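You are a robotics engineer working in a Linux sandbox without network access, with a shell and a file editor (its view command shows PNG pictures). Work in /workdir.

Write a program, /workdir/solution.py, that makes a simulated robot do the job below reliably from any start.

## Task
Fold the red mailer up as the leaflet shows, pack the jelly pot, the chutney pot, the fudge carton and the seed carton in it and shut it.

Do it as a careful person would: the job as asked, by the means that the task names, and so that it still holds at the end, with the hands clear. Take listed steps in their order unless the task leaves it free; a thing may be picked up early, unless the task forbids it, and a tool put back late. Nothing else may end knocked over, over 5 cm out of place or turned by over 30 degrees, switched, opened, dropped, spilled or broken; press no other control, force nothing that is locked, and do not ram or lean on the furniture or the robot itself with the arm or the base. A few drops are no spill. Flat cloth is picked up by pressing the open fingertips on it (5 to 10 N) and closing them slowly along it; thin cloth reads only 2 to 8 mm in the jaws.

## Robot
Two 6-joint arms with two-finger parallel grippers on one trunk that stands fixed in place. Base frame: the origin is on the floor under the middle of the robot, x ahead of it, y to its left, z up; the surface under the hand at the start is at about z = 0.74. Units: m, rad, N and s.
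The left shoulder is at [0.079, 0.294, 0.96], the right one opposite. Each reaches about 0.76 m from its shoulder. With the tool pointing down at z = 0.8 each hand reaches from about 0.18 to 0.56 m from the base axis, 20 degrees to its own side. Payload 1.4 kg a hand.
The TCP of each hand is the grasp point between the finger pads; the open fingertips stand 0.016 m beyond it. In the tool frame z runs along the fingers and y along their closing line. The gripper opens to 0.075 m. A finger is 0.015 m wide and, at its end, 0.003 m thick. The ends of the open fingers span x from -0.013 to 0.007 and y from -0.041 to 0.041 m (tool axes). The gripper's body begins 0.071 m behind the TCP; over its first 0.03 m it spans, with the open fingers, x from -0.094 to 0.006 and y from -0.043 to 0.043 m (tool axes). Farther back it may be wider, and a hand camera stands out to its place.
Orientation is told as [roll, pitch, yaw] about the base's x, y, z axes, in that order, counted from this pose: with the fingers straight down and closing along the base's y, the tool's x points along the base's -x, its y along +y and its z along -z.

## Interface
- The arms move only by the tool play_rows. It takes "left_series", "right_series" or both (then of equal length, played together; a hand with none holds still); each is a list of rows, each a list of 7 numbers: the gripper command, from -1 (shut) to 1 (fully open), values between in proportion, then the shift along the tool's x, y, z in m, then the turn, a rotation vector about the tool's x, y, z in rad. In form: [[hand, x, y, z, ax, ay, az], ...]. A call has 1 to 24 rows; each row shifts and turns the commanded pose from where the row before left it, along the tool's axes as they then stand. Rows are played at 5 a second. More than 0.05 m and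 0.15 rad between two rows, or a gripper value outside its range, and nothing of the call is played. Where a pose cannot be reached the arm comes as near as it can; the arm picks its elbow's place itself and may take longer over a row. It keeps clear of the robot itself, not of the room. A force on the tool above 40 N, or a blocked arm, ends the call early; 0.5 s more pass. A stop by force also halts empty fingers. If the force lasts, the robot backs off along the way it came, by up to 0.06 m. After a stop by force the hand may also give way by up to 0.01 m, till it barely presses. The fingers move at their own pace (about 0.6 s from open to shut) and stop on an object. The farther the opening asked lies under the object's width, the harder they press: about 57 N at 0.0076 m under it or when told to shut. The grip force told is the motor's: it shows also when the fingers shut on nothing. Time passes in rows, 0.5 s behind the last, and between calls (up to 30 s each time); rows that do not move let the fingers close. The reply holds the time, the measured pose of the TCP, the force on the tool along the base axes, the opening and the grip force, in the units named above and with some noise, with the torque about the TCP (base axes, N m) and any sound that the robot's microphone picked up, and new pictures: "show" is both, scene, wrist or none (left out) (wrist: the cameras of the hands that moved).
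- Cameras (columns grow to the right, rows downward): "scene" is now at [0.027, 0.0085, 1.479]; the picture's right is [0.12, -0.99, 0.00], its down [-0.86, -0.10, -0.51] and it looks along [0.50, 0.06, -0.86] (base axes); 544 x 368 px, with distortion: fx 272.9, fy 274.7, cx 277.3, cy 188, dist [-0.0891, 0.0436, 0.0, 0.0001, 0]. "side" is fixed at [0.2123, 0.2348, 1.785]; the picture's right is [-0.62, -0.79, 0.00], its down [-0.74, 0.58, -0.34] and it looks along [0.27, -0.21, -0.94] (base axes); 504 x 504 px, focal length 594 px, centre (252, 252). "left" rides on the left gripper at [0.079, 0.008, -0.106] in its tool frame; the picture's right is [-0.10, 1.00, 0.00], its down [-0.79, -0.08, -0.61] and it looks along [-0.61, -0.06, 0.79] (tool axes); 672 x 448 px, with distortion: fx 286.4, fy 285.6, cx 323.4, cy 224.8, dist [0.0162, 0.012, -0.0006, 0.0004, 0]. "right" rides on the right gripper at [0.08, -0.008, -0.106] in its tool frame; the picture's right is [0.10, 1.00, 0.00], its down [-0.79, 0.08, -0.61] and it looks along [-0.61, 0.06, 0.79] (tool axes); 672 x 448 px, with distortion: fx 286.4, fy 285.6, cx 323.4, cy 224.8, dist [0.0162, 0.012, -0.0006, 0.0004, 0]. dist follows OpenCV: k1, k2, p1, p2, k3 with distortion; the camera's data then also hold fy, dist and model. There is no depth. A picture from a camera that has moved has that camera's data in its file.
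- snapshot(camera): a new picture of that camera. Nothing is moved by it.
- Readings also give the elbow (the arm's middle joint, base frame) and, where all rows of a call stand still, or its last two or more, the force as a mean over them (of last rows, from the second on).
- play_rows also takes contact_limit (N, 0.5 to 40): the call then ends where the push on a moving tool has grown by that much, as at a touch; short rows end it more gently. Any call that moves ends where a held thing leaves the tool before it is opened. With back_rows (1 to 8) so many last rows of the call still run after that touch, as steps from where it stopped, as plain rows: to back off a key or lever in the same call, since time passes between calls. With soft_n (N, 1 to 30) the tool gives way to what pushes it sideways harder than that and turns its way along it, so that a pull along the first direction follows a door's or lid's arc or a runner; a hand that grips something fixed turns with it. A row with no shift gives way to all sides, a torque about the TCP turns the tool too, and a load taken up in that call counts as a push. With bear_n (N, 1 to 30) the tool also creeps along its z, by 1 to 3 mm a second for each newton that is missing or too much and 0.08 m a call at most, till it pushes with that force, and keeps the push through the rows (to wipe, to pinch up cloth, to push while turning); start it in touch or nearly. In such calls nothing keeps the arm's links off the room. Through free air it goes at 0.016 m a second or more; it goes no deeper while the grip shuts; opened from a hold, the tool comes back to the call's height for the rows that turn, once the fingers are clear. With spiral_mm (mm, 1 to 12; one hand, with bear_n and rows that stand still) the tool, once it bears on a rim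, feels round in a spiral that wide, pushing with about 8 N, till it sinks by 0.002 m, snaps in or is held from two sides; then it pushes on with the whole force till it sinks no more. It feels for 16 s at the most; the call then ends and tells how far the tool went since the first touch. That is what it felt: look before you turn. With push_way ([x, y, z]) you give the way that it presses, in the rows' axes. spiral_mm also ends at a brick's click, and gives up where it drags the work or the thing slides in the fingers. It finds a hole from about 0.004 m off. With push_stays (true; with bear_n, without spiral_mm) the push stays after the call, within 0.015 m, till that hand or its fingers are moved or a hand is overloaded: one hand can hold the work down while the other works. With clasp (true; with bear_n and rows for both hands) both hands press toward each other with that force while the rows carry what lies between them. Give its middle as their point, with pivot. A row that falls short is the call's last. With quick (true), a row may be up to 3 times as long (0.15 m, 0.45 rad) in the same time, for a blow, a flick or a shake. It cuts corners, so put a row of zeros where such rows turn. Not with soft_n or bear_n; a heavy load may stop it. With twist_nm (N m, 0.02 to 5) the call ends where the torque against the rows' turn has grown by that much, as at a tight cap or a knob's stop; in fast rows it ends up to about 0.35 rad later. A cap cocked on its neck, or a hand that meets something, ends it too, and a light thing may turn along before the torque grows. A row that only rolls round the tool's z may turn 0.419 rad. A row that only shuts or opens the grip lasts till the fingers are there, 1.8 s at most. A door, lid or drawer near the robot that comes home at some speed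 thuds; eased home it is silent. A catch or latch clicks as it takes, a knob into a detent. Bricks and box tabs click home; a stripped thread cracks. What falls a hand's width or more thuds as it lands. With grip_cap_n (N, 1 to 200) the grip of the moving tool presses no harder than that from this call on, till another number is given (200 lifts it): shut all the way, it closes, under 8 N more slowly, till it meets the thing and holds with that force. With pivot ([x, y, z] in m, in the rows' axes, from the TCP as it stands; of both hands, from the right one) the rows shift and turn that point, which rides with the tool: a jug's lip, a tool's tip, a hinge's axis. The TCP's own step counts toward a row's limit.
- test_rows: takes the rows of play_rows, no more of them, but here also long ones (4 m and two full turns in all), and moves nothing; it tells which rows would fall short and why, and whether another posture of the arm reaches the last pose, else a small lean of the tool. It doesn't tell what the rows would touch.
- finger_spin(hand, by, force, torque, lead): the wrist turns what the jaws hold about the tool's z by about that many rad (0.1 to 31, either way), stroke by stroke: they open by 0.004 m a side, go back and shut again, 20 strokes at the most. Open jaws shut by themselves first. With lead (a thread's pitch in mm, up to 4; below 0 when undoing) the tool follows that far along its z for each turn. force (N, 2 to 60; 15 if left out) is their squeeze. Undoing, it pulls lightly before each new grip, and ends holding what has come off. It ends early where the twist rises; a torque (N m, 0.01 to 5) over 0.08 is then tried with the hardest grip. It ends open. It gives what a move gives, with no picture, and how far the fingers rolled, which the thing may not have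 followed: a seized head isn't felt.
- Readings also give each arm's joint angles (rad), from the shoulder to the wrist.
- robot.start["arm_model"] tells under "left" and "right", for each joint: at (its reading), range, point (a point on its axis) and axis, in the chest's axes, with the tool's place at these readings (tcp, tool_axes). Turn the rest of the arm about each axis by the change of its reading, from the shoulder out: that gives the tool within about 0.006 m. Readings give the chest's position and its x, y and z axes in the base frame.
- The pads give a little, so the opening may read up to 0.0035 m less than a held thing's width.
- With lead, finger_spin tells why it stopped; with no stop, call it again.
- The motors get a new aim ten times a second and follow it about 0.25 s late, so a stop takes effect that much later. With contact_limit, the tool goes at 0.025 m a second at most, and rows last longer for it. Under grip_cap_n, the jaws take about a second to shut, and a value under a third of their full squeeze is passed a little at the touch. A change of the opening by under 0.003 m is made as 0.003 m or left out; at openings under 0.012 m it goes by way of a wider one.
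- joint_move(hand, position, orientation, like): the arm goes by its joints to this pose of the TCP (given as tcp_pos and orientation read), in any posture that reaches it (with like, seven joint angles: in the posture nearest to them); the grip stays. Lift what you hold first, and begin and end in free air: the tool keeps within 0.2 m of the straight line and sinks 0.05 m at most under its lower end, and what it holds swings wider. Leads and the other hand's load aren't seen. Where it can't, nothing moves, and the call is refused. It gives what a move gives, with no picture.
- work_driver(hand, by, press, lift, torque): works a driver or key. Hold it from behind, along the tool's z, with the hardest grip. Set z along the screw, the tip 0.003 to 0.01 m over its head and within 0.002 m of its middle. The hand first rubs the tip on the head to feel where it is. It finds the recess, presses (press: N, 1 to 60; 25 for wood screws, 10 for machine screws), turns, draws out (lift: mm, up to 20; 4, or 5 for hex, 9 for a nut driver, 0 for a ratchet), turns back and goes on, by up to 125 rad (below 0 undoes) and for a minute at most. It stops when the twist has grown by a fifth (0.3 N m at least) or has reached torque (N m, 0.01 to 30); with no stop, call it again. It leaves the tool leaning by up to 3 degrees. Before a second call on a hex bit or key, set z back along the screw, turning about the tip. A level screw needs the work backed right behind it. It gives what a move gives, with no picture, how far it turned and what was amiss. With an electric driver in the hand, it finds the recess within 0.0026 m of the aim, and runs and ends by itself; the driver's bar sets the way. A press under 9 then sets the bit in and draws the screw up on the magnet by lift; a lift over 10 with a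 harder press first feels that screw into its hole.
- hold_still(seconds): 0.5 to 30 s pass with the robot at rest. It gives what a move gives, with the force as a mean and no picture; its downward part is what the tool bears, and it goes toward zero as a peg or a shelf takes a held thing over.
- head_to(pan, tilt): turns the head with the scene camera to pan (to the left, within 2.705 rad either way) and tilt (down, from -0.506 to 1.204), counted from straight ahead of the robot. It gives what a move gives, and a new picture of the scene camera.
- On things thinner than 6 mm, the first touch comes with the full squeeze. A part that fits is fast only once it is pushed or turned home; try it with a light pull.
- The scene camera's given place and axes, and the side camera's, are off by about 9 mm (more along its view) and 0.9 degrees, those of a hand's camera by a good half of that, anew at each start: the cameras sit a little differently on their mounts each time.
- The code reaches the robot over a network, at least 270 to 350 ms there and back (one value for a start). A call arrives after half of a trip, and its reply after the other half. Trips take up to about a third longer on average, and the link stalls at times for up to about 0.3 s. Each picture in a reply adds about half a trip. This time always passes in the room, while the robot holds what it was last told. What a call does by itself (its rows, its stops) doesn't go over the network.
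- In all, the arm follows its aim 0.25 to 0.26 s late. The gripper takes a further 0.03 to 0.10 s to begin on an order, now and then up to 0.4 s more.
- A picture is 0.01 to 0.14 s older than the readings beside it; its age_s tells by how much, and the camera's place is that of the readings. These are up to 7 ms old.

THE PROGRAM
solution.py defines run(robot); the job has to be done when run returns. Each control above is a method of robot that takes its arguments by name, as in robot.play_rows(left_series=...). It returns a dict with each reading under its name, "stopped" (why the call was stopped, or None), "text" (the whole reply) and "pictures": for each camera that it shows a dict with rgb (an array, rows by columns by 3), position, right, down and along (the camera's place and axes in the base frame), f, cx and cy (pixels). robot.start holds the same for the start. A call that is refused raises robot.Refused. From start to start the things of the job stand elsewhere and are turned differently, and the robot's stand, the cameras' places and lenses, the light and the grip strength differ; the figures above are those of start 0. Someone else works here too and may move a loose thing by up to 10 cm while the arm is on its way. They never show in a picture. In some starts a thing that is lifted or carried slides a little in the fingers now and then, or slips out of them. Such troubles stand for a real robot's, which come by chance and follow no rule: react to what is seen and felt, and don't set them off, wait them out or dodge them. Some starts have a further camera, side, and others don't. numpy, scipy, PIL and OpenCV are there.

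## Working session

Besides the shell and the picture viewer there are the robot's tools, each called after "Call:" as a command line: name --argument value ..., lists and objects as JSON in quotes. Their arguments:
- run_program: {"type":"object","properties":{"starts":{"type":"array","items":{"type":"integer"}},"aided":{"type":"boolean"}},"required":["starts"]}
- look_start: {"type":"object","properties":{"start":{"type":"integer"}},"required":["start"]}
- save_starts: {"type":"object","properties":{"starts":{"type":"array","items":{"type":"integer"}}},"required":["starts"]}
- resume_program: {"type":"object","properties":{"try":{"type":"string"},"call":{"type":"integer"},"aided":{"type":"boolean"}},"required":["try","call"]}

Start 0 reads:
t: 0.0
left_tcp_pos: [0.3432, 0.1964, 0.9772]
left_orientation: [0.007, -0.003, -0.004]
left_contact_force: [-0.2, 0.4, 0.5]
left_moment: [0.01, 0.0, 0.0]
left_finger_gap: 0.075
left_finger_force: 0.1
left_joint angles: [0.311, 0.271, 0.0, 1.527, 1.344, 1.578, 0.309]
left_elbow: [0.1461, 0.2719, 1.214]
right_tcp_pos: [0.3064, -0.1302, 1.0029]
right_orientation: [0.005, 0.004, 0.002]
right_contact_force: [-0.8, -0.1, -0.2]
right_moment: [0.03, -0.01, 0.01]
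right_finger_gap: 0.075
right_finger_force: 0.0
right_joint angles: [0.525, 0.251, 0.0, 1.452, 1.438, 1.564, 0.524]
right_elbow: [0.1342, -0.2572, 1.2161]
chest position: [-0.0001, 0.0, 0.9601]
chest axes: [[1.0, 0.0, 0.0], [0.0, 1.0, 0.0], [0.0, 0.0, 1.0]]
head pan, tilt: [0.115, 1.04]
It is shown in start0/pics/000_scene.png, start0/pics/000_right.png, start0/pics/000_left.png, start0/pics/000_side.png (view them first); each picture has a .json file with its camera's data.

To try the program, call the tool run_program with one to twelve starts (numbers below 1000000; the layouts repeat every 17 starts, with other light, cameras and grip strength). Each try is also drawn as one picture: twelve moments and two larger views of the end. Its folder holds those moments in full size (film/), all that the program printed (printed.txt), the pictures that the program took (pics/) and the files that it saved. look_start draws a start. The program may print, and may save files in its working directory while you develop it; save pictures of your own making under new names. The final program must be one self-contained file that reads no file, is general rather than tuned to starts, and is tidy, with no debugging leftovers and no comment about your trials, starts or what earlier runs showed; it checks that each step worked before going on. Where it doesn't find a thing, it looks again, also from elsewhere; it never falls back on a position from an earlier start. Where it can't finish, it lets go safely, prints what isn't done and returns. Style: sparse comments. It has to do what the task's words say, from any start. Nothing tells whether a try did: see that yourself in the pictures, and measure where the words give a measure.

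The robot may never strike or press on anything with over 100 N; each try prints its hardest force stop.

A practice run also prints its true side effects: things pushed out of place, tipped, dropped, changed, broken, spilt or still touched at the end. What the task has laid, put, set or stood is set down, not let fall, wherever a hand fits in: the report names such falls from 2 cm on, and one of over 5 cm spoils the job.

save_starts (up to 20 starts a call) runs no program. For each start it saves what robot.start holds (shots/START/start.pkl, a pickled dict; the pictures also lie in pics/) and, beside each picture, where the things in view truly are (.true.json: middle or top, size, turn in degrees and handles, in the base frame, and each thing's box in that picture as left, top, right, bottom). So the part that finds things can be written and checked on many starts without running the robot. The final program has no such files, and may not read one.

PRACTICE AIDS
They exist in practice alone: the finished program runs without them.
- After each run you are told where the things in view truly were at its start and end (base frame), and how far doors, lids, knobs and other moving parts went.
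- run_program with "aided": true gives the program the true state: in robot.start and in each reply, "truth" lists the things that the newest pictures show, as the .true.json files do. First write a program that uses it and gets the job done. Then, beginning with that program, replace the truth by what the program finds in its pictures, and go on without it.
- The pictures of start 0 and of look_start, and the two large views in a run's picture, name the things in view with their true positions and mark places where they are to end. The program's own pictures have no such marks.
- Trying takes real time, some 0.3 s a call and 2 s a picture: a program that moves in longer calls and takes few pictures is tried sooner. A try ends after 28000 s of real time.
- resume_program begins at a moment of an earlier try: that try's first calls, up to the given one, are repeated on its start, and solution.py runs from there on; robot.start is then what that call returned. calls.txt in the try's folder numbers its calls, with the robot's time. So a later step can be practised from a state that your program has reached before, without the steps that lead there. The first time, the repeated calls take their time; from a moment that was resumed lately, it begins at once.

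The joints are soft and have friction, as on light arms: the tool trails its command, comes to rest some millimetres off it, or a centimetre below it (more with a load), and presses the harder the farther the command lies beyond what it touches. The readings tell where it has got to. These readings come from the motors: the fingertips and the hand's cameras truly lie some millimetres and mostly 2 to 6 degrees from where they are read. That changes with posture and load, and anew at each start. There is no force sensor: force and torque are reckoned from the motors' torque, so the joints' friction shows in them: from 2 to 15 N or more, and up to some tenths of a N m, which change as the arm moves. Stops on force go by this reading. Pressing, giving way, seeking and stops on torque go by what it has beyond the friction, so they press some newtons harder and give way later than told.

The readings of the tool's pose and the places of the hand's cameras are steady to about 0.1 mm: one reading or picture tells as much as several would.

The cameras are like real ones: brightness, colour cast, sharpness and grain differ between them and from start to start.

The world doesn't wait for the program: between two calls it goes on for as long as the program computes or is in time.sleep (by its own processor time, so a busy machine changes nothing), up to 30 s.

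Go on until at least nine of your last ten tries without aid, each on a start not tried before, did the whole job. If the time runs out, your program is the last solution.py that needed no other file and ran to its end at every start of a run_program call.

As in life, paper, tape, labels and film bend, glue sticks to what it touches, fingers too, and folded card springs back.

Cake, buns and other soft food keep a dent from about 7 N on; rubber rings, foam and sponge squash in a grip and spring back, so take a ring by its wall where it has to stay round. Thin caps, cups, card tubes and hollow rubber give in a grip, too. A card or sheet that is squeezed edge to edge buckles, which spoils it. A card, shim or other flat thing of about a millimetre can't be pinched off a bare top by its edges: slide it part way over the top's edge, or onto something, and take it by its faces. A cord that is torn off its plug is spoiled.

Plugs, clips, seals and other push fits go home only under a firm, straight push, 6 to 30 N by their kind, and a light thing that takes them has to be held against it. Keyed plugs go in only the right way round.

```bash
cd /workdir; ls -laR . | head -50; for f in start0/pics/*.json; do echo $f; cat $f; echo; done; nproc; free -g; python3 -V
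```

```text
.:
total 16
drwxr-xr-x  4 agent agent 4096 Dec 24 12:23 .
drwxr-xr-x 22 root  root  4096 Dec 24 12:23 ..
drwxr-xr-x  2 agent agent 4096 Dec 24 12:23 pics
drwxr-xr-x  3 agent agent 4096 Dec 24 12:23 start0

./pics:
total 8
drwxr-xr-x 2 agent agent 4096 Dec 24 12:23 .
drwxr-xr-x 4 agent agent 4096 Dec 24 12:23 ..

./start0:
total 12
drwxr-xr-x 3 agent agent 4096 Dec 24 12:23 .
drwxr-xr-x 4 agent agent 4096 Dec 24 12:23 ..
drwxr-xr-x 2 agent agent 4096 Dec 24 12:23 pics

./start0/pics:
total 1516
drwxr-xr-x 2 agent agent   4096 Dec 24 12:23 .
drwxr-xr-x 3 agent agent   4096 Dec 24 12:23 ..
-rw-r--r-- 1 agent agent    274 Jan  1  1970 000_left.json
-rw-r--r-- 1 agent agent 384854 Jan  1  1970 000_left.png
-rw-r--r-- 1 agent agent    276 Jan  1  1970 000_right.json
-rw-r--r-- 1 agent agent 367701 Jan  1  1970 000_right.png
-rw-r--r-- 1 agent agent    270 Jan  1  1970 000_scene.json
-rw-r--r-- 1 agent agent 324771 Jan  1  1970 000_scene.png
-rw-r--r-- 1 agent agent    196 Jan  1  1970 000_side.json
-rw-r--r-- 1 agent agent 444470 Jan  1  1970 000_side.png
start0/pics/000_left.json
{"position": [0.2633, 0.2029, 1.0834], "right": [0.0995, 0.995, 0.0077], "down": [0.7858, -0.0833, 0.6129], "along": [0.6104, -0.055, -0.7902], "f": 286.4, "cx": 323.4, "cy": 224.8, "fy": 285.6, "dist": [0.0162, 0.012, -0.0006, 0.0004, 0], "model": "radial", "age_s": 0.049}
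start0/pics/000_right.json
{"position": [0.2272, -0.1383, 1.1097], "right": [-0.1012, 0.9949, 0.0072], "down": [0.7889, 0.0758, 0.6099], "along": [0.6061, 0.0674, -0.7925], "f": 286.4, "cx": 323.4, "cy": 224.8, "fy": 285.6, "dist": [0.0162, 0.012, -0.0006, 0.0004, 0], "model": "radial", "age_s": 0.019}
start0/pics/000_scene.json
{"position": [0.027, 0.0085, 1.479], "right": [0.1155, -0.9933, 0.0], "down": [-0.8571, -0.0997, -0.5054], "along": [0.502, 0.0584, -0.8629], "f": 272.9, "cx": 277.3, "cy": 188.0, "fy": 274.7, "dist": [-0.0891, 0.0436, 0.0, 0.0001, 0], "model": "radial", "age_s": 0.048}
start0/pics/000_side.json
{"position": [0.2123, 0.2348, 1.785], "right": [-0.6154, -0.7883, 0.0], "down": [-0.7417, 0.579, -0.3385], "along": [0.2668, -0.2083, -0.941], "f": 594.1, "cx": 252.0, "cy": 252.0, "age_s": 0.059}
2
               total        used        free      shared  buff/cache   available
Mem:               3           0           3           0           0           3
Swap:              0           0           0
Python 3.13.15
```

View /workdir/start0/pics/000_scene.png

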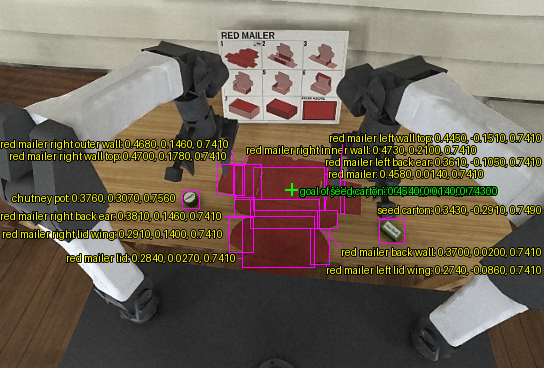

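View /workdir/start0/pics/000_side.png

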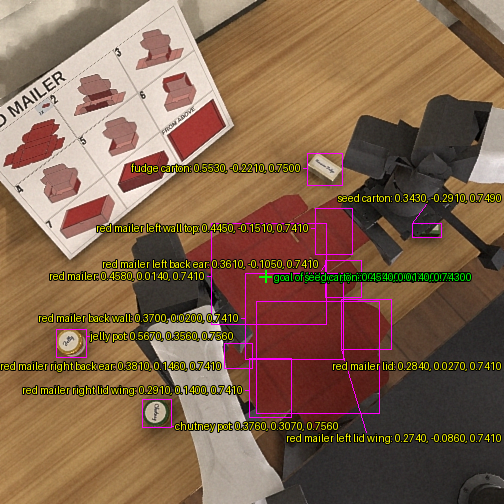

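View /workdir/start0/pics/000_left.png

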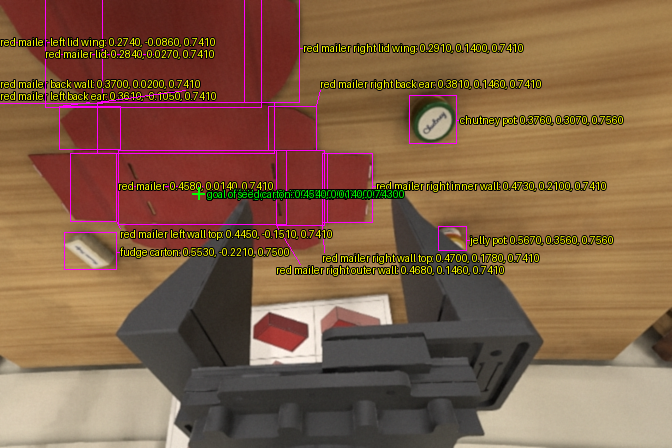

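View /workdir/start0/pics/000_right.png

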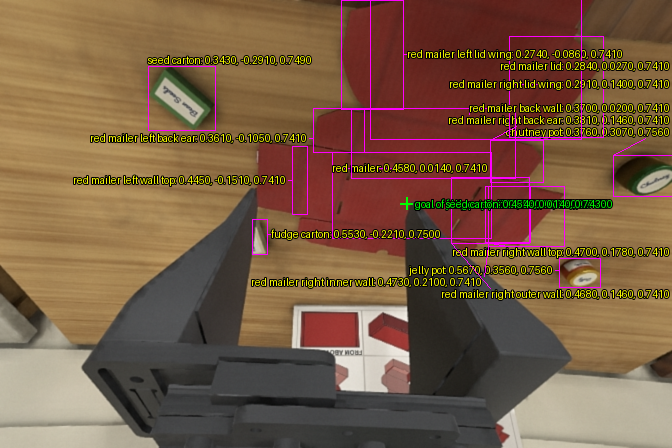

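Call:
save_starts --starts '[0,1,2,3,4,5,6,7,8,9,10,11,12,13,14,15,16]'

```text
shots/0: start.pkl, pics/000_scene.true.json, pics/000_right.true.json, pics/000_left.true.json, pics/000_side.true.json
shots/1: start.pkl, pics/000_scene.true.json, pics/000_right.true.json, pics/000_left.true.json, pics/000_side.true.json
shots/2: start.pkl, pics/000_scene.true.json, pics/000_right.true.json, pics/000_left.true.json, pics/000_side.true.json
shots/3: start.pkl, pics/000_scene.true.json, pics/000_right.true.json, pics/000_left.true.json, pics/000_side.true.json
shots/4: start.pkl, pics/000_scene.true.json, pics/000_right.true.json, pics/000_left.true.json, pics/000_side.true.json
shots/5: start.pkl, pics/000_scene.true.json, pics/000_right.true.json, pics/000_left.true.json, pics/000_side.true.json
shots/6: start.pkl, pics/000_scene.true.json, pics/000_right.true.json, pics/000_left.true.json, pics/000_side.true.json
shots/7: start.pkl, pics/000_scene.true.json, pics/000_right.true.json, pics/000_left.true.json, pics/000_side.true.json
shots/8: start.pkl, pics/000_scene.true.json, pics/000_right.true.json, pics/000_left.true.json, pics/000_side.true.json
shots/9: start.pkl, pics/000_scene.true.json, pics/000_right.true.json, pics/000_left.true.json, pics/000_side.true.json
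shots/10: start.pkl, pics/000_scene.true.json, pics/000_right.true.json, pics/000_left.true.json, pics/000_side.true.json
shots/11: start.pkl, pics/000_scene.true.json, pics/000_right.true.json, pics/000_left.true.json, pics/000_side.true.json
shots/12: start.pkl, pics/000_scene.true.json, pics/000_right.true.json, pics/000_left.true.json, pics/000_side.true.json
shots/13: start.pkl, pics/000_scene.true.json, pics/000_right.true.json, pics/000_left.true.json, pics/000_side.true.json
shots/14: start.pkl, pics/000_scene.true.json, pics/000_right.true.json, pics/000_left.true.json, pics/000_side.true.json
shots/15: start.pkl, pics/000_scene.true.json, pics/000_right.true.json, pics/000_left.true.json, pics/000_side.true.json
shots/16: start.pkl, pics/000_scene.true.json, pics/000_right.true.json, pics/000_left.true.json, pics/000_side.true.json
```

```bash
cd /workdir; ls -R shots/0; python3 -c "
import pickle, json
d=pickle.load(open('shots/0/start.pkl','rb'))
for k,v in d.items():
    if k=='pictures':
        for c,p in v.items(): print(c,{a:(b if a!='rgb' else b.shape) for a,b in p.items()})
    else: print(k,':',v)
"; cat shots/0/pics/000_scene.true.json; echo; cat shots/0/pics/000_side.true.json; pip list 2>/dev/null
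```

```text
shots/0:
pics
start.pkl

shots/0/pics:
000_left.json
000_left.png
000_left.true.json
000_right.json
000_right.png
000_right.true.json
000_scene.json
000_scene.png
000_scene.true.json
000_side.json
000_side.png
000_side.true.json
stopped : None
text : t: 0.0
left_tcp_pos: [0.3432, 0.1964, 0.9772]
left_orientation: [0.007, -0.003, -0.004]
left_contact_force: [-0.2, 0.4, 0.5]
left_moment: [0.01, 0.0, 0.0]
left_finger_gap: 0.075
left_finger_force: 0.1
left_joint angles: [0.311, 0.271, 0.0, 1.527, 1.344, 1.578, 0.309]
left_elbow: [0.1461, 0.2719, 1.214]
right_tcp_pos: [0.3064, -0.1302, 1.0029]
right_orientation: [0.005, 0.004, 0.002]
right_contact_force: [-0.8, -0.1, -0.2]
right_moment: [0.03, -0.01, 0.01]
right_finger_gap: 0.075
right_finger_force: 0.0
right_joint angles: [0.525, 0.251, 0.0, 1.452, 1.438, 1.564, 0.524]
right_elbow: [0.1342, -0.2572, 1.2161]
chest position: [-0.0001, 0.0, 0.9601]
chest axes: [[1.0, 0.0, 0.0], [0.0, 1.0, 0.0], [0.0, 0.0, 1.0]]
head pan, tilt: [0.115, 1.04]
t : 0.0
left_tcp_pos : [0.3432, 0.1964, 0.9772]
left_orientation : [0.007, -0.003, -0.004]
left_contact_force : [-0.2, 0.4, 0.5]
left_moment : [0.01, 0.0, 0.0]
left_finger_gap : 0.075
left_finger_force : 0.1
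left_joint angles : [0.311, 0.271, 0.0, 1.527, 1.344, 1.578, 0.309]
left_elbow : [0.1461, 0.2719, 1.214]
right_tcp_pos : [0.3064, -0.1302, 1.0029]
right_orientation : [0.005, 0.004, 0.002]
right_contact_force : [-0.8, -0.1, -0.2]
right_moment : [0.03, -0.01, 0.01]
right_finger_gap : 0.075
right_finger_force : 0.0
right_joint angles : [0.525, 0.251, 0.0, 1.452, 1.438, 1.564, 0.524]
right_elbow : [0.1342, -0.2572, 1.2161]
chest position : [-0.0001, 0.0, 0.9601]
chest axes : [[1.0, 0.0, 0.0], [0.0, 1.0, 0.0], [0.0, 0.0, 1.0]]
head pan, tilt : [0.115, 1.04]
scene {'position': array([0.027 , 0.0085, 1.479 ]), 'right': array([ 0.1155, -0.9933,  0.    ]), 'down': array([-0.8571, -0.0997, -0.5054]), 'along': array([ 0.502 ,  0.0584, -0.8629]), 'f': 272.9, 'cx': 277.3, 'cy': 188.0, 'fy': 274.7, 'dist': array([-0.0891,  0.0436,  0.    ,  0.0001,  0.    ]), 'model': 'radial', 'age_s': 0.048, 'rgb': (368, 544, 3)}
right {'position': array([ 0.2272, -0.1383,  1.1097]), 'right': array([-0.1012,  0.9949,  0.0072]), 'down': array([0.7889, 0.0758, 0.6099]), 'along': array([ 0.6061,  0.0674, -0.7925]), 'f': 286.4, 'cx': 323.4, 'cy': 224.8, 'fy': 285.6, 'dist': array([ 0.0162,  0.012 , -0.0006,  0.0004,  0.    ]), 'model': 'radial', 'age_s': 0.019, 'rgb': (448, 672, 3)}
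left {'position': array([0.2633, 0.2029, 1.0834]), 'right': array([0.0995, 0.995 , 0.0077]), 'down': array([ 0.7858, -0.0833,  0.6129]), 'along': array([ 0.6104, -0.055 , -0.7902]), 'f': 286.4, 'cx': 323.4, 'cy': 224.8, 'fy': 285.6, 'dist': array([ 0.0162,  0.012 , -0.0006,  0.0004,  0.    ]), 'model': 'radial', 'age_s': 0.049, 'rgb': (448, 672, 3)}
side {'position': array([0.2123, 0.2348, 1.785 ]), 'right': array([-0.6154, -0.7883,  0.    ]), 'down': array([-0.7417,  0.579 , -0.3385]), 'along': array([ 0.2668, -0.2083, -0.941 ]), 'f': 594.1, 'cx': 252.0, 'cy': 252.0, 'age_s': 0.059, 'rgb': (504, 504, 3)}
arm_model : {'left': {'at': [0.31102, 0.27122, 0.0, 1.52646, 1.34303, 1.57795, 0.30823], 'range': [[-2.58309, 3.01942], [-1.53589, 2.05949], [0.0, 0.0], [0.03491, 3.05433], [-1.53589, 1.53589], [0.03491, 3.10669], [-2.05949, 2.05949]], 'point': [[0.06, 0.3, -0.0409], [0.079, 0.2939, 0.0], [0.079, 0.2939, 0.0], [0.1464, 0.2722, 0.2543], [0.3865, 0.195, 0.2577], [0.4242, 0.1829, 0.1837], [0.3867, 0.1953, 0.1484]], 'axis': [[0.0, 0.0, -1.0], [0.306, 0.952, 0.0], [0.0, 0.0, 0.0], [0.306, 0.952, 0.0], [0.306, 0.952, 0.0], [0.952, -0.306, 0.0009], [-0.0031, -0.0066, 1.0]], 'slides': [False, False, False, False, False, False, False], 'tcp': [0.3431, 0.1962, 0.0173], 'tool_axes': [[-1.0, 0.0029, -0.0031], [0.0028, 1.0, 0.0066], [0.0031, 0.0066, -1.0]]}, 'right': {'at': [0.52604, 0.25063, 0.0, 1.45176, 1.4385, 1.56451, 0.52342], 'range': [[-2.58309, 3.01942], [-1.53589, 2.05949], [0.0, 0.0], [0.03491, 3.05433], [-1.53589, 1.53589], [0.03491, 3.10669], [-2.05949, 2.05949]], 'point': [[0.06, -0.3, -0.0409], [0.0773, -0.2899, 0.0], [0.0773, -0.2899, 0.0], [0.1339, -0.2571, 0.2557], [0.3508, -0.1312, 0.2831], [0.385, -0.1113, 0.2091], [0.3508, -0.131, 0.1738]], 'axis': [[0.0, 0.0, 1.0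], [-0.5021, 0.8648, 0.0], [0.0, 0.0, 0.0], [-0.5021, 0.8648, 0.0], [-0.5021, 0.8648, 0.0], [-0.8648, -0.5021, -0.0006], [-0.0027, 0.0058, -1.0]], 'slides': [False, False, False, False, False, False, False], 'tcp': [0.3064, -0.1303, 0.0429], 'tool_axes': [[-1.0, -0.0025, 0.0026], [-0.0025, 1.0, 0.0058], [-0.0027, 0.0058, -1.0]]}}
{"time_s": 0.0, "things": [{"name": "red mailer", "centre": [0.458, 0.014, 0.741], "size": [0.206, 0.118, 0.003], "yaw": 86.0, "tilt": 0, "foot_top_z": [0.74, 0.743], "box": [253, 167, 324, 210]}, {"name": "jelly pot", "centre": [0.567, 0.356, 0.756], "size": [0.044, 0.044, 0.032], "yaw": -75.0, "tilt": 0, "foot_top_z": [0.74, 0.772]}, {"name": "red mailer inside", "top": [0.454, 0.014, 0.743], "size": [0.162, 0.091], "yaw": 86.0}, {"name": "chutney pot", "centre": [0.376, 0.307, 0.756], "size": [0.044, 0.044, 0.032], "yaw": 141.0, "tilt": 0, "foot_top_z": [0.74, 0.772], "box": [182, 191, 199, 208]}, {"name": "fudge carton", "centre": [0.553, -0.221, 0.75], "size": [0.06, 0.034, 0.02], "yaw": -166.0, "tilt": 0, "foot_top_z": [0.74, 0.76]}, {"name": "seed carton", "centre": [0.343, -0.291, 0.749], "size": [0.056, 0.038, 0.018], "yaw": -130.0, "tilt": 0, "foot_top_z": [0.74, 0.758], "box": [379, 219, 404, 243]}, {"name": "red mailer right back ear", "centre": [0.381, 0.146, 0.741], "handles": [[0.386, 0.166, 0.741]], "moves": "turns", "axis": [1.0, -0.08, 0.0], "pivot": [0.377, 0.12, 0.741], "now": 0.0, "shut_open": [90.0, 0.0], "box": [234, 197, 254, 216]}, {"name": "red mailer right lid wing", "centre": [0.291, 0.14, 0.741], "handles": [[0.28, 0.161, 0.741]], "moves": "turns", "axis": [1.0, -0.08, 0.0], "pivot": [0.292, 0.119, 0.741], "now": 0.0, "shut_open": [90.0, 0.0], "box": [229, 217, 253, 252]}, {"name": "red mailer left lid wing", "centre":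 [0.274, -0.086, 0.741], "handles": [[0.26, -0.105, 0.741]], "moves": "turns", "axis": [-1.0, 0.08, 0.0], "pivot": [0.278, -0.065, 0.741], "now": 0.0, "shut_open": [90.0, 0.0], "box": [310, 228, 329, 264]}, {"name": "red mailer left back ear", "centre": [0.361, -0.105, 0.741], "handles": [[0.364, -0.126, 0.741]], "moves": "turns", "axis": [-1.0, 0.08, 0.0], "pivot": [0.361, -0.079, 0.741], "now": 0.0, "shut_open": [90.0, 0.0], "box": [317, 210, 337, 228]}, {"name": "red mailer right wall top", "centre": [0.47, 0.178, 0.741], "moves": "turns", "axis": [1.0, -0.08, 0.0], "pivot": [0.47, 0.175, 0.741], "now": 0.0, "shut_open": [90.0, 0.0], "box": [233, 165, 244, 195]}, {"name": "red mailer right inner wall", "centre": [0.473, 0.21, 0.741], "handles": [[0.474, 0.23, 0.741]], "moves": "turns", "axis": [1.0, -0.08, 0.0], "pivot": [0.47, 0.181, 0.741], "now": 0.0, "shut_open": [90.0, 0.0], "box": [217, 164, 242, 195]}, {"name": "red mailer right outer wall", "centre": [0.468, 0.146, 0.741], "moves": "turns", "axis": [1.0, -0.08, 0.0], "pivot": [0.465, 0.117, 0.741], "now": -0.0, "shut_open": [90.0, 0.0], "box": [234, 164, 261, 199]}, {"name": "red mailer back wall", "centre": [0.37, 0.02, 0.741], "moves": "turns", "axis": [0.08, 1.0, 0.0], "pivot": [0.399, 0.018, 0.741], "now": -0.0, "shut_open": [90.0, 0.0], "box": [250, 199, 319, 228]}, {"name": "red mailer lid", "centre": [0.284, 0.027, 0.741], "moves": "turns", "axis": [0.08, 1.0, 0.0], "pivot": [0.341, 0.023, 0.741], "now": -0.0, "shut_open": [90.0, 0.0], "box": [242, 216, 314, 267]}, {"name": "red mailer left wall top", "centre": [0.445, -0.151, 0.741], "moves": "turns", "axis": [-1.0, 0.08, 0.0], "pivot": [0.445, -0.147, 0.741], "now": 0.0, "shut_open": [90.0, 0.0], "box": [340, 180, 344, 213]}]}
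{"time_s": 0.0, "things": [{"name": "red mailer", "centre": [0.458, 0.014, 0.741], "size": [0.206, 0.118, 0.003], "yaw": 86.0, "tilt": 0, "foot_top_z": [0.74, 0.743], "box": [211, 223, 326, 324]}, {"name": "jelly pot", "centre": [0.567, 0.356, 0.756], "size": [0.044, 0.044, 0.032], "yaw": -75.0, "tilt": 0, "foot_top_z": [0.74, 0.772], "box": [56, 329, 86, 357]}, {"name": "red mailer inside", "top": [0.454, 0.014, 0.743], "size": [0.162, 0.091], "yaw": 86.0}, {"name": "chutney pot", "centre": [0.376, 0.307, 0.756], "size": [0.044, 0.044, 0.032], "yaw": 141.0, "tilt": 0, "foot_top_z": [0.74, 0.772], "box": [142, 399, 171, 427]}, {"name": "fudge carton", "centre": [0.553, -0.221, 0.75], "size": [0.06, 0.034, 0.02], "yaw": -166.0, "tilt": 0, "foot_top_z": [0.74, 0.76], "box": [307, 153, 342, 185]}, {"name": "seed carton", "centre": [0.343, -0.291, 0.749], "size": [0.056, 0.038, 0.018], "yaw": -130.0, "tilt": 0, "foot_top_z": [0.74, 0.758], "box": [412, 223, 441, 237]}, {"name": "red mailer right back ear", "centre": [0.381, 0.146, 0.741], "handles": [[0.386, 0.166, 0.741]], "moves": "turns", "axis": [1.0, -0.08, 0.0], "pivot": [0.377, 0.12, 0.741], "now": 0.0, "shut_open": [90.0, 0.0], "box": [224, 343, 252, 368]}, {"name": "red mailer right lid wing", "centre": [0.291, 0.14, 0.741], "handles": [[0.28, 0.161, 0.741]], "moves": "turns", "axis": [1.0, -0.08, 0.0], "pivot": [0.292, 0.119, 0.741], "now": 0.0, "shut_open": [90.0, 0.0], "box": [249, 358, 291, 417]}, {"name": "red mailer left lid wing", "centre": [0.274, -0.086, 0.741], "handles": [[0.26, -0.105, 0.741]], "moves": "turns", "axis": [-1.0, 0.08, 0.0], "pivot": [0.278, -0.065, 0.741], "now": 0.0, "shut_open": [90.0, 0.0], "box": [341, 299, 391, 349]}, {"name": "red mailer left back ear", "centre": [0.361, -0.105, 0.741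], "handles": [[0.364, -0.126, 0.741]], "moves": "turns", "axis": [-1.0, 0.08, 0.0], "pivot": [0.361, -0.079, 0.741], "now": 0.0, "shut_open": [90.0, 0.0], "box": [325, 260, 361, 297]}, {"name": "red mailer right wall top", "centre": [0.47, 0.178, 0.741], "moves": "turns", "axis": [1.0, -0.08, 0.0], "pivot": [0.47, 0.175, 0.741], "now": 0.0, "shut_open": [90.0, 0.0]}, {"name": "red mailer right inner wall", "centre": [0.473, 0.21, 0.741], "handles": [[0.474, 0.23, 0.741]], "moves": "turns", "axis": [1.0, -0.08, 0.0], "pivot": [0.47, 0.181, 0.741], "now": 0.0, "shut_open": [90.0, 0.0]}, {"name": "red mailer right outer wall", "centre": [0.468, 0.146, 0.741], "moves": "turns", "axis": [1.0, -0.08, 0.0], "pivot": [0.465, 0.117, 0.741], "now": -0.0, "shut_open": [90.0, 0.0]}, {"name": "red mailer back wall", "centre": [0.37, 0.02, 0.741], "moves": "turns", "axis": [0.08, 1.0, 0.0], "pivot": [0.399, 0.018, 0.741], "now": -0.0, "shut_open": [90.0, 0.0], "box": [245, 273, 343, 359]}, {"name": "red mailer lid", "centre": [0.284, 0.027, 0.741], "moves": "turns", "axis": [0.08, 1.0, 0.0], "pivot": [0.341, 0.023, 0.741], "now": -0.0, "shut_open": [90.0, 0.0], "box": [256, 301, 379, 413]}, {"name": "red mailer left wall top", "centre": [0.445, -0.151, 0.741], "moves": "turns", "axis": [-1.0, 0.08, 0.0], "pivot": [0.445, -0.147, 0.741], "now": 0.0, "shut_open": [90.0, 0.0], "box": [315, 208, 352, 254]}]}
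```

```bash
cd /workdir; mkdir -p tmp; python3 -c "
from PIL import Image
import pickle
d=pickle.load(open('shots/0/start.pkl','rb'))
im=Image.fromarray(d['pictures']['side']['rgb']).resize((1260,1260),Image.LANCZOS); im.save('tmp/a.png')
im=Image.fromarray(d['pictures']['scene']['rgb']).resize((544*3,368*3),Image.LANCZOS); im.save('tmp/b.png')
im=Image.fromarray(d['pictures']['right']['rgb']).resize((672*2,448*2),Image.LANCZOS); im.save('tmp/c.png')
"; python3 - <<'E'
import json,glob,os
for s in range(17):
    th={}
    for f in glob.glob(f'shots/{s}/pics/*.true.json'):
        for t in json.load(open(f))['things']: th[t['name']]=t
    print(s, os.path.exists(f'shots/{s}/pics/000_side.png'))
    for k,t in th.items():
        if 'size' in t: print('   ',k,t.get('centre',t.get('top')),t['size'],t['yaw'],t.get('foot_top_z'))
E
```

```text
0 True
    red mailer [0.458, 0.014, 0.741] [0.206, 0.118, 0.003] 86.0 [0.74, 0.743]
    jelly pot [0.567, 0.356, 0.756] [0.044, 0.044, 0.032] -75.0 [0.74, 0.772]
    red mailer inside [0.454, 0.014, 0.743] [0.162, 0.091] 86.0 None
    chutney pot [0.376, 0.307, 0.756] [0.044, 0.044, 0.032] 141.0 [0.74, 0.772]
    fudge carton [0.553, -0.221, 0.75] [0.06, 0.034, 0.02] -166.0 [0.74, 0.76]
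    seed carton [0.343, -0.291, 0.749] [0.056, 0.038, 0.018] -130.0 [0.74, 0.758]
1 True
    red mailer [0.372, 0.095, 0.741] [0.206, 0.118, 0.003] -82.0 [0.74, 0.743]
    jelly pot [0.335, 0.402, 0.756] [0.044, 0.044, 0.032] 21.0 [0.74, 0.772]
    red mailer inside [0.375, 0.096, 0.743] [0.162, 0.091] -82.0 None
    chutney pot [0.583, 0.347, 0.756] [0.044, 0.044, 0.032] 109.0 [0.74, 0.772]
    fudge carton [0.352, -0.206, 0.75] [0.06, 0.034, 0.02] -67.0 [0.74, 0.76]
    seed carton [0.467, -0.273, 0.749] [0.056, 0.038, 0.018] -97.0 [0.74, 0.758]
2 True
    red mailer [0.421, 0.091, 0.741] [0.206, 0.118, 0.003] -121.0 [0.74, 0.743]
    jelly pot [0.417, 0.463, 0.756] [0.044, 0.044, 0.032] -19.0 [0.74, 0.772]
    red mailer inside [0.424, 0.089, 0.743] [0.162, 0.091] -121.0 None
    chutney pot [0.453, 0.342, 0.756] [0.044, 0.044, 0.032] 159.0 [0.74, 0.772]
    fudge carton [0.355, -0.297, 0.75] [0.06, 0.034, 0.02] 103.0 [0.74, 0.76]
    seed carton [0.461, -0.35, 0.749] [0.056, 0.038, 0.018] 33.0 [0.74, 0.758]
3 True
    red mailer [0.35, -0.067, 0.741] [0.206, 0.118, 0.003] 8.0 [0.74, 0.743]
    jelly pot [0.228, 0.238, 0.756] [0.044, 0.044, 0.032] -139.0 [0.74, 0.772]
    red mailer inside [0.35, -0.063, 0.743] [0.162, 0.091] 8.0 None
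    chutney pot [0.332, 0.264, 0.756] [0.044, 0.044, 0.032] 80.0 [0.74, 0.772]
    fudge carton [0.351, -0.333, 0.75] [0.06, 0.034, 0.02] -131.0 [0.74, 0.76]
    seed carton [0.438, -0.341, 0.749] [0.056, 0.038, 0.018] -140.0 [0.74, 0.758]
4 True
    red mailer [0.489, 0.062, 0.741] [0.206, 0.118, 0.003] -40.0 [0.74, 0.743]
    jelly pot [0.388, 0.514, 0.756] [0.044, 0.044, 0.032] -126.0 [0.74, 0.772]
    red mailer inside [0.492, 0.065, 0.743] [0.162, 0.091] -40.0 None
    chutney pot [0.501, 0.368, 0.756] [0.044, 0.044, 0.032] -58.0 [0.74, 0.772]
    fudge carton [0.686, -0.193, 0.75] [0.06, 0.034, 0.02] 161.0 [0.74, 0.76]
    seed carton [0.458, -0.266, 0.749] [0.056, 0.038, 0.018] 65.0 [0.74, 0.758]
5 True
    red mailer [0.462, -0.146, 0.741] [0.206, 0.118, 0.003] -68.0 [0.74, 0.743]
    jelly pot [0.492, 0.144, 0.756] [0.044, 0.044, 0.032] 25.0 [0.74, 0.772]
    red mailer inside [0.466, -0.144, 0.743] [0.162, 0.091] -68.0 None
    chutney pot [0.449, 0.257, 0.756] [0.044, 0.044, 0.032] 133.0 [0.74, 0.772]
    fudge carton [0.631, -0.511, 0.75] [0.06, 0.034, 0.02] 178.0 [0.74, 0.76]
    seed carton [0.49, -0.484, 0.749] [0.056, 0.038, 0.018] 171.0 [0.74, 0.758]
6 True
    red mailer [0.374, -0.029, 0.741] [0.206, 0.118, 0.003] -16.0 [0.74, 0.743]
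    jelly pot [0.271, 0.426, 0.756] [0.044, 0.044, 0.032] 10.0 [0.74, 0.772]
    red mailer inside [0.376, -0.025, 0.743] [0.162, 0.091] -16.0 None
    chutney pot [0.572, 0.205, 0.756] [0.044, 0.044, 0.032] -62.0 [0.74, 0.772]
    fudge carton [0.546, -0.358, 0.75] [0.06, 0.034, 0.02] -146.0 [0.74, 0.76]
    seed carton [0.356, -0.229, 0.749] [0.056, 0.038, 0.018] 65.0 [0.74, 0.758]
7 True
    red mailer [0.453, 0.082, 0.741] [0.206, 0.118, 0.003] -34.0 [0.74, 0.743]
    jelly pot [0.418, 0.341, 0.756] [0.044, 0.044, 0.032] 16.0 [0.74, 0.772]
    red mailer inside [0.455, 0.086, 0.743] [0.162, 0.091] -34.0 None
    chutney pot [0.311, 0.334, 0.756] [0.044, 0.044, 0.032] 78.0 [0.74, 0.772]
    fudge carton [0.571, -0.339, 0.75] [0.06, 0.034, 0.02] 98.0 [0.74, 0.76]
    seed carton [0.513, -0.135, 0.749] [0.056, 0.038, 0.018] -3.0 [0.74, 0.758]
8 True
    red mailer [0.421, 0.074, 0.741] [0.206, 0.118, 0.003] -48.0 [0.74, 0.743]
    jelly pot [0.365, 0.292, 0.756] [0.044, 0.044, 0.032] -144.0 [0.74, 0.772]
    red mailer inside [0.424, 0.077, 0.743] [0.162, 0.091] -48.0 None
    chutney pot [0.322, 0.499, 0.756] [0.044, 0.044, 0.032] 95.0 [0.74, 0.772]
    fudge carton [0.319, -0.263, 0.75] [0.06, 0.034, 0.02] -34.0 [0.74, 0.76]
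    seed carton [0.497, -0.318, 0.749] [0.056, 0.038, 0.018] -112.0 [0.74, 0.758]
9 True
    red mailer [0.377, -0.114, 0.741] [0.206, 0.118, 0.003] -80.0 [0.74, 0.743]
    jelly pot [0.328, 0.328, 0.756] [0.044, 0.044, 0.032] -15.0 [0.74, 0.772]
    red mailer inside [0.381, -0.114, 0.743] [0.162, 0.091] -80.0 None
    chutney pot [0.538, 0.393, 0.756] [0.044, 0.044, 0.032] 62.0 [0.74, 0.772]
    fudge carton [0.326, -0.467, 0.75] [0.06, 0.034, 0.02] 87.0 [0.74, 0.76]
    seed carton [0.398, -0.538, 0.749] [0.056, 0.038, 0.018] -38.0 [0.74, 0.758]
10 True
    red mailer [0.437, -0.013, 0.741] [0.206, 0.118, 0.003] 50.0 [0.74, 0.743]
    jelly pot [0.406, 0.418, 0.756] [0.044, 0.044, 0.032] 8.0 [0.74, 0.772]
    red mailer inside [0.434, -0.01, 0.743] [0.162, 0.091] 50.0 None
    chutney pot [0.604, 0.245, 0.756] [0.044, 0.044, 0.032] -125.0 [0.74, 0.772]
    fudge carton [0.552, -0.2, 0.75] [0.06, 0.034, 0.02] -102.0 [0.74, 0.76]
    seed carton [0.404, -0.371, 0.749] [0.056, 0.038, 0.018] 85.0 [0.74, 0.758]
11 True
    red mailer [0.336, 0.114, 0.741] [0.206, 0.118, 0.003] -88.0 [0.74, 0.743]
    jelly pot [0.248, 0.305, 0.756] [0.044, 0.044, 0.032] -34.0 [0.74, 0.772]
    red mailer inside [0.34, 0.114, 0.743] [0.162, 0.091] -88.0 None
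    chutney pot [0.571, 0.255, 0.756] [0.044, 0.044, 0.032] -123.0 [0.74, 0.772]
    fudge carton [0.343, -0.198, 0.75] [0.06, 0.034, 0.02] 40.0 [0.74, 0.76]
    seed carton [0.302, -0.301, 0.749] [0.056, 0.038, 0.018] -172.0 [0.74, 0.758]
12 True
    red mailer [0.317, 0.119, 0.741] [0.206, 0.118, 0.003] -105.0 [0.74, 0.743]
    jelly pot [0.342, 0.572, 0.756] [0.044, 0.044, 0.032] 47.0 [0.74, 0.772]
    red mailer inside [0.321, 0.118, 0.743] [0.162, 0.091] -105.0 None
    chutney pot [0.319, 0.477, 0.756] [0.044, 0.044, 0.032] -28.0 [0.74, 0.772]
    fudge carton [0.293, -0.172, 0.75] [0.06, 0.034, 0.02] -124.0 [0.74, 0.76]
    seed carton [0.414, -0.138, 0.749] [0.056, 0.038, 0.018] -97.0 [0.74, 0.758]
13 True
    red mailer [0.439, -0.123, 0.741] [0.206, 0.118, 0.003] -133.0 [0.74, 0.743]
    jelly pot [0.378, 0.131, 0.756] [0.044, 0.044, 0.032] 4.0 [0.74, 0.772]
    red mailer inside [0.442, -0.126, 0.743] [0.162, 0.091] -133.0 None
    chutney pot [0.608, 0.267, 0.756] [0.044, 0.044, 0.032] -154.0 [0.74, 0.772]
    fudge carton [0.437, -0.521, 0.75] [0.06, 0.034, 0.02] -129.0 [0.74, 0.76]
    seed carton [0.508, -0.425, 0.749] [0.056, 0.038, 0.018] 116.0 [0.74, 0.758]
14 True
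    red mailer [0.342, 0.012, 0.741] [0.206, 0.118, 0.003] -85.0 [0.74, 0.743]
    jelly pot [0.488, 0.517, 0.756] [0.044, 0.044, 0.032] -53.0 [0.74, 0.772]
    red mailer inside [0.346, 0.012, 0.743] [0.162, 0.091] -85.0 None
    chutney pot [0.26, 0.367, 0.756] [0.044, 0.044, 0.032] 62.0 [0.74, 0.772]
    fudge carton [0.232, -0.222, 0.75] [0.06, 0.034, 0.02] 9.0 [0.74, 0.76]
    seed carton [0.521, -0.237, 0.749] [0.056, 0.038, 0.018] 57.0 [0.74, 0.758]
15 True
    red mailer [0.394, -0.038, 0.741] [0.206, 0.118, 0.003] -124.0 [0.74, 0.743]
    jelly pot [0.569, 0.276, 0.756] [0.044, 0.044, 0.032] -89.0 [0.74, 0.772]
    red mailer inside [0.398, -0.041, 0.743] [0.162, 0.091] -124.0 None
    chutney pot [0.314, 0.293, 0.756] [0.044, 0.044, 0.032] -172.0 [0.74, 0.772]
    fudge carton [0.368, -0.449, 0.75] [0.06, 0.034, 0.02] 143.0 [0.74, 0.76]
    seed carton [0.373, -0.29, 0.749] [0.056, 0.038, 0.018] -180.0 [0.74, 0.758]
16 True
    red mailer [0.3, -0.002, 0.741] [0.206, 0.118, 0.003] -103.0 [0.74, 0.743]
    jelly pot [0.243, 0.371, 0.756] [0.044, 0.044, 0.032] -172.0 [0.74, 0.772]
    red mailer inside [0.304, -0.003, 0.743] [0.162, 0.091] -103.0 None
    chutney pot [0.375, 0.451, 0.756] [0.044, 0.044, 0.032] -66.0 [0.74, 0.772]
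    fudge carton [0.273, -0.36, 0.75] [0.06, 0.034, 0.02] 88.0 [0.74, 0.76]
    seed carton [0.381, -0.274, 0.749] [0.056, 0.038, 0.018] 69.0 [0.74, 0.758]
```

View /workdir/tmp/a.png

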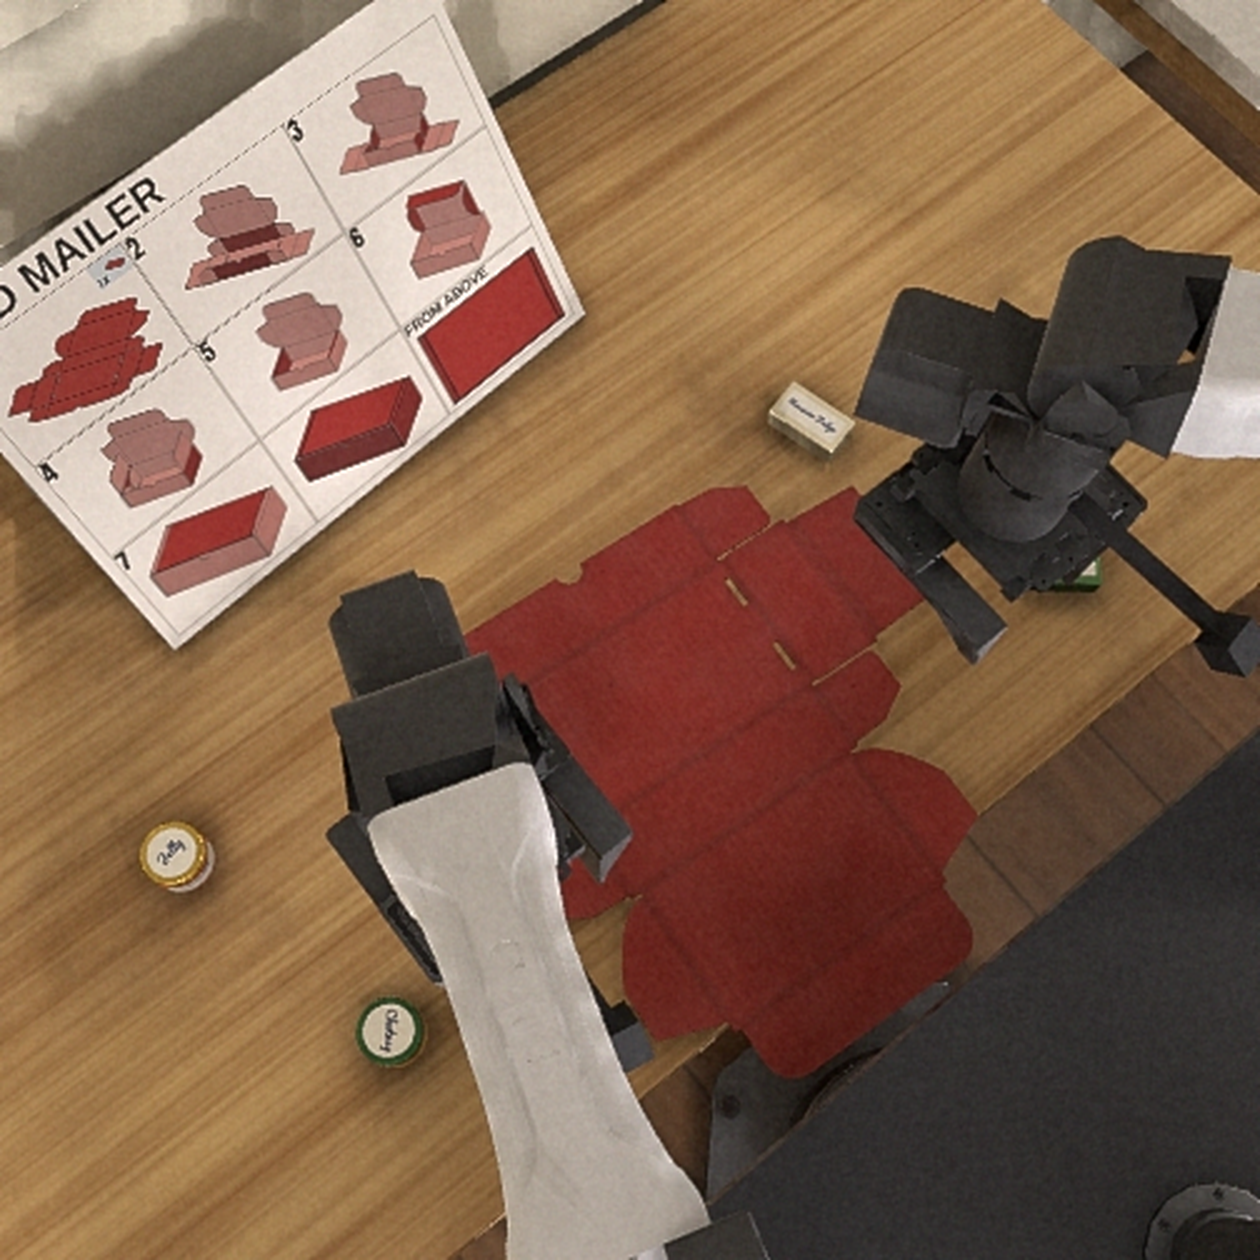

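View /workdir/tmp/b.png

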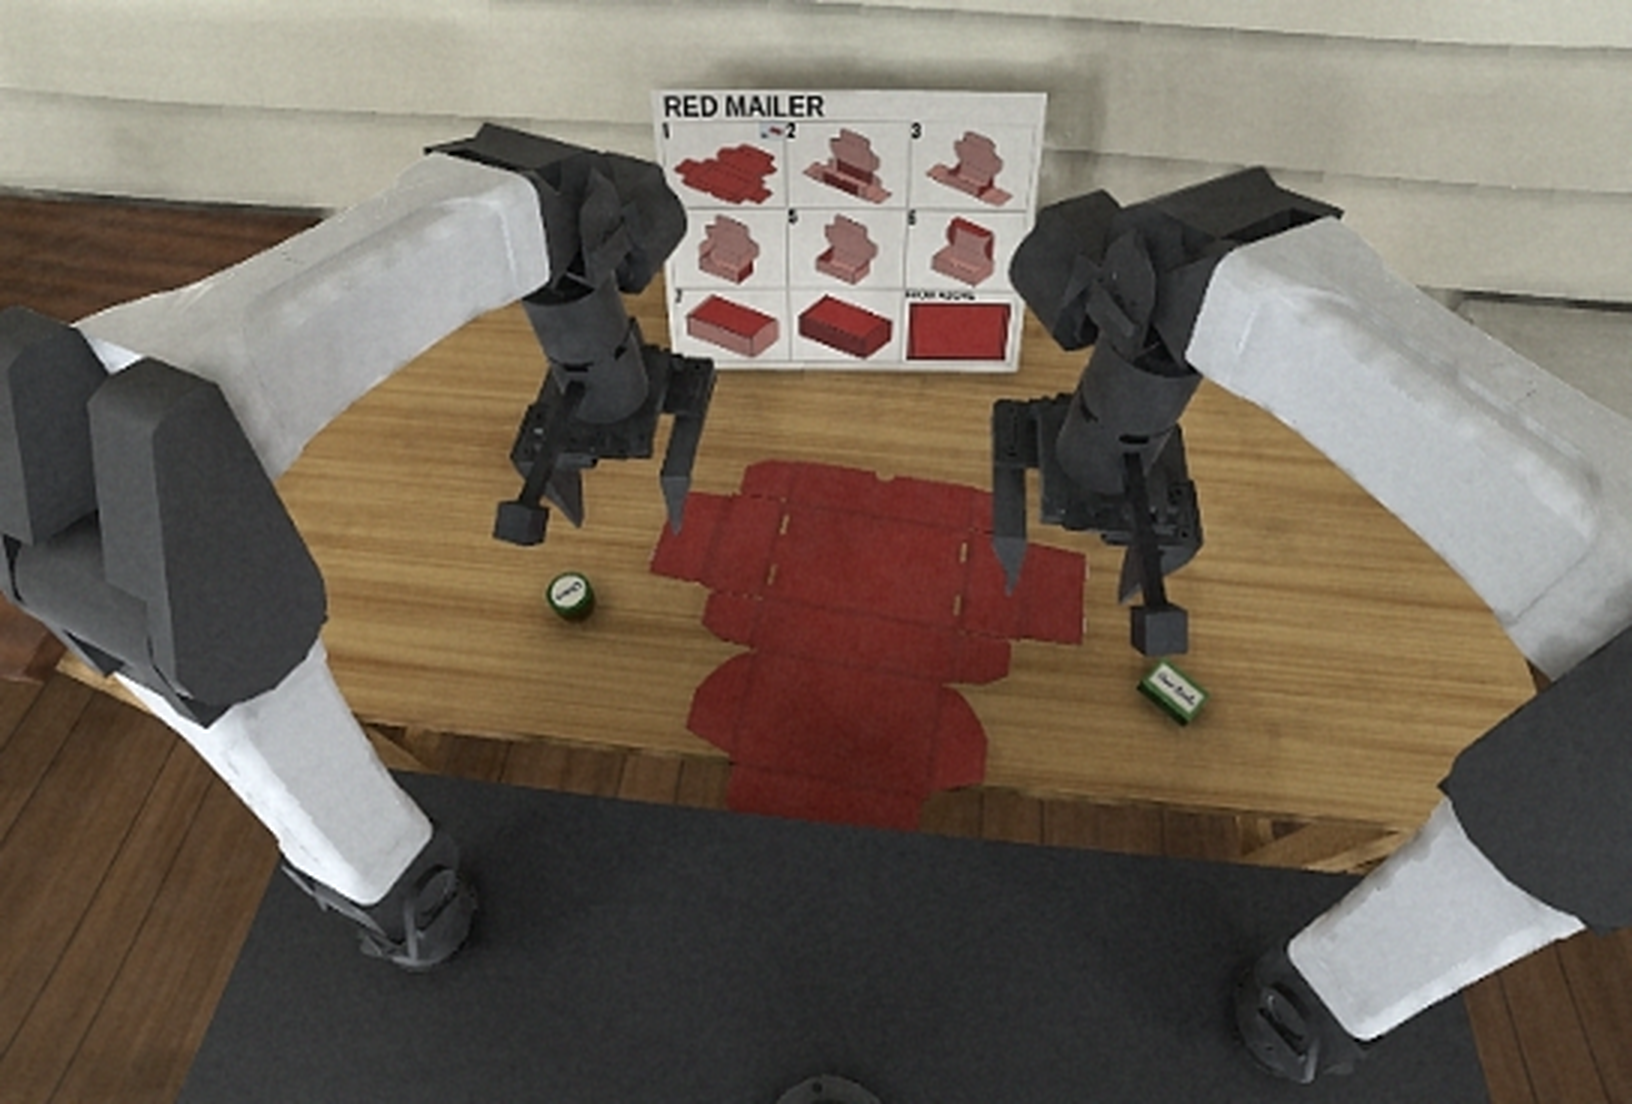

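View /workdir/tmp/c.png

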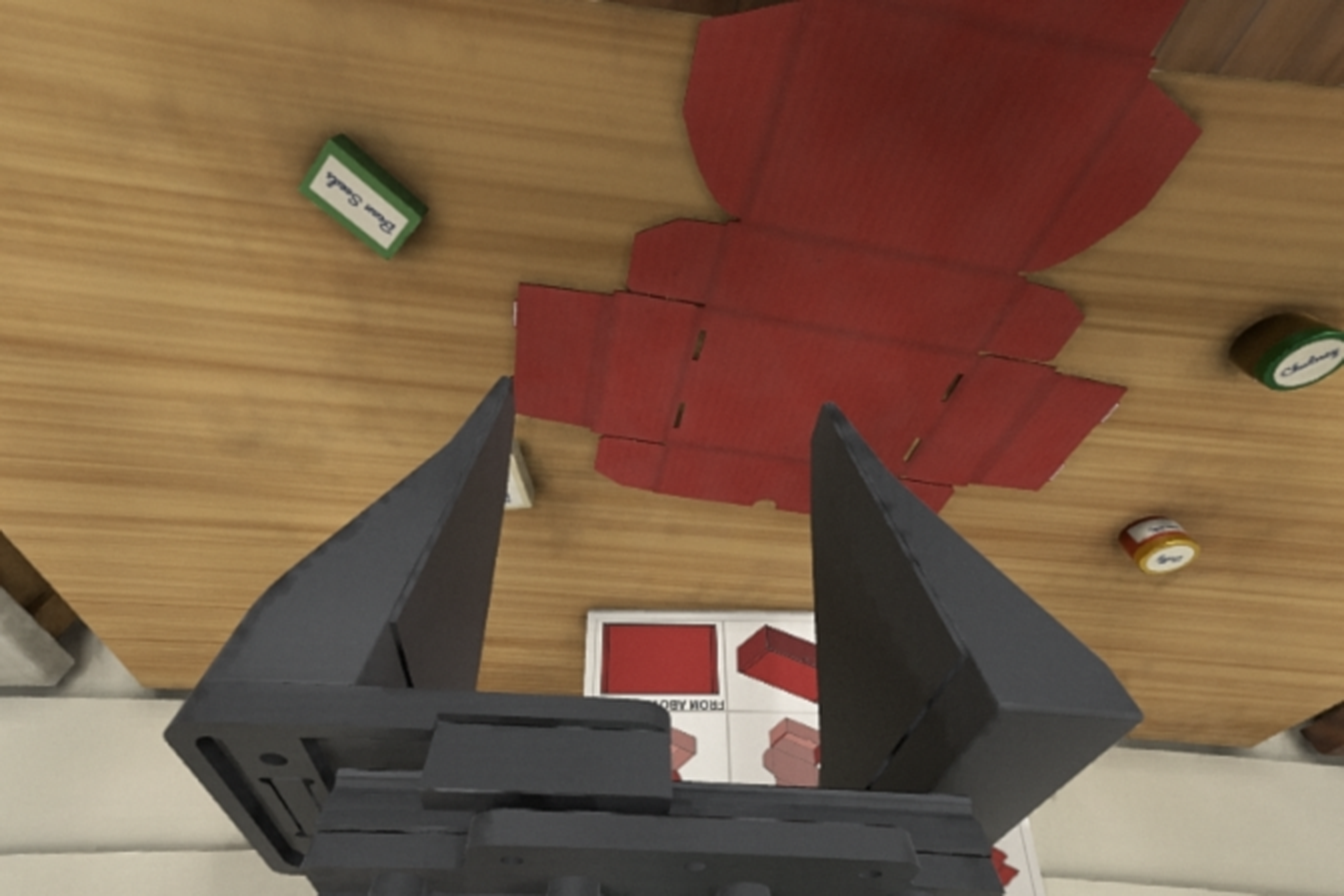

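```bash
cd /workdir; python3 -c "
from PIL import Image, ImageDraw
import pickle
for g in range(2):
    W=Image.new('RGB',(544*3,368*3))
    for i in range(9):
        s=g*9+i
        if s>16: break
        d=pickle.load(open(f'shots/{s}/start.pkl','rb'))
        im=Image.fromarray(d['pictures']['scene']['rgb']); ImageDraw.Draw(im).text((5,5),str(s),fill='yellow')
        W.paste(im,((i%3)*544,(i//3)*368))
    W.save(f'tmp/m{g}.png')
"
```

```text
(no output)
```

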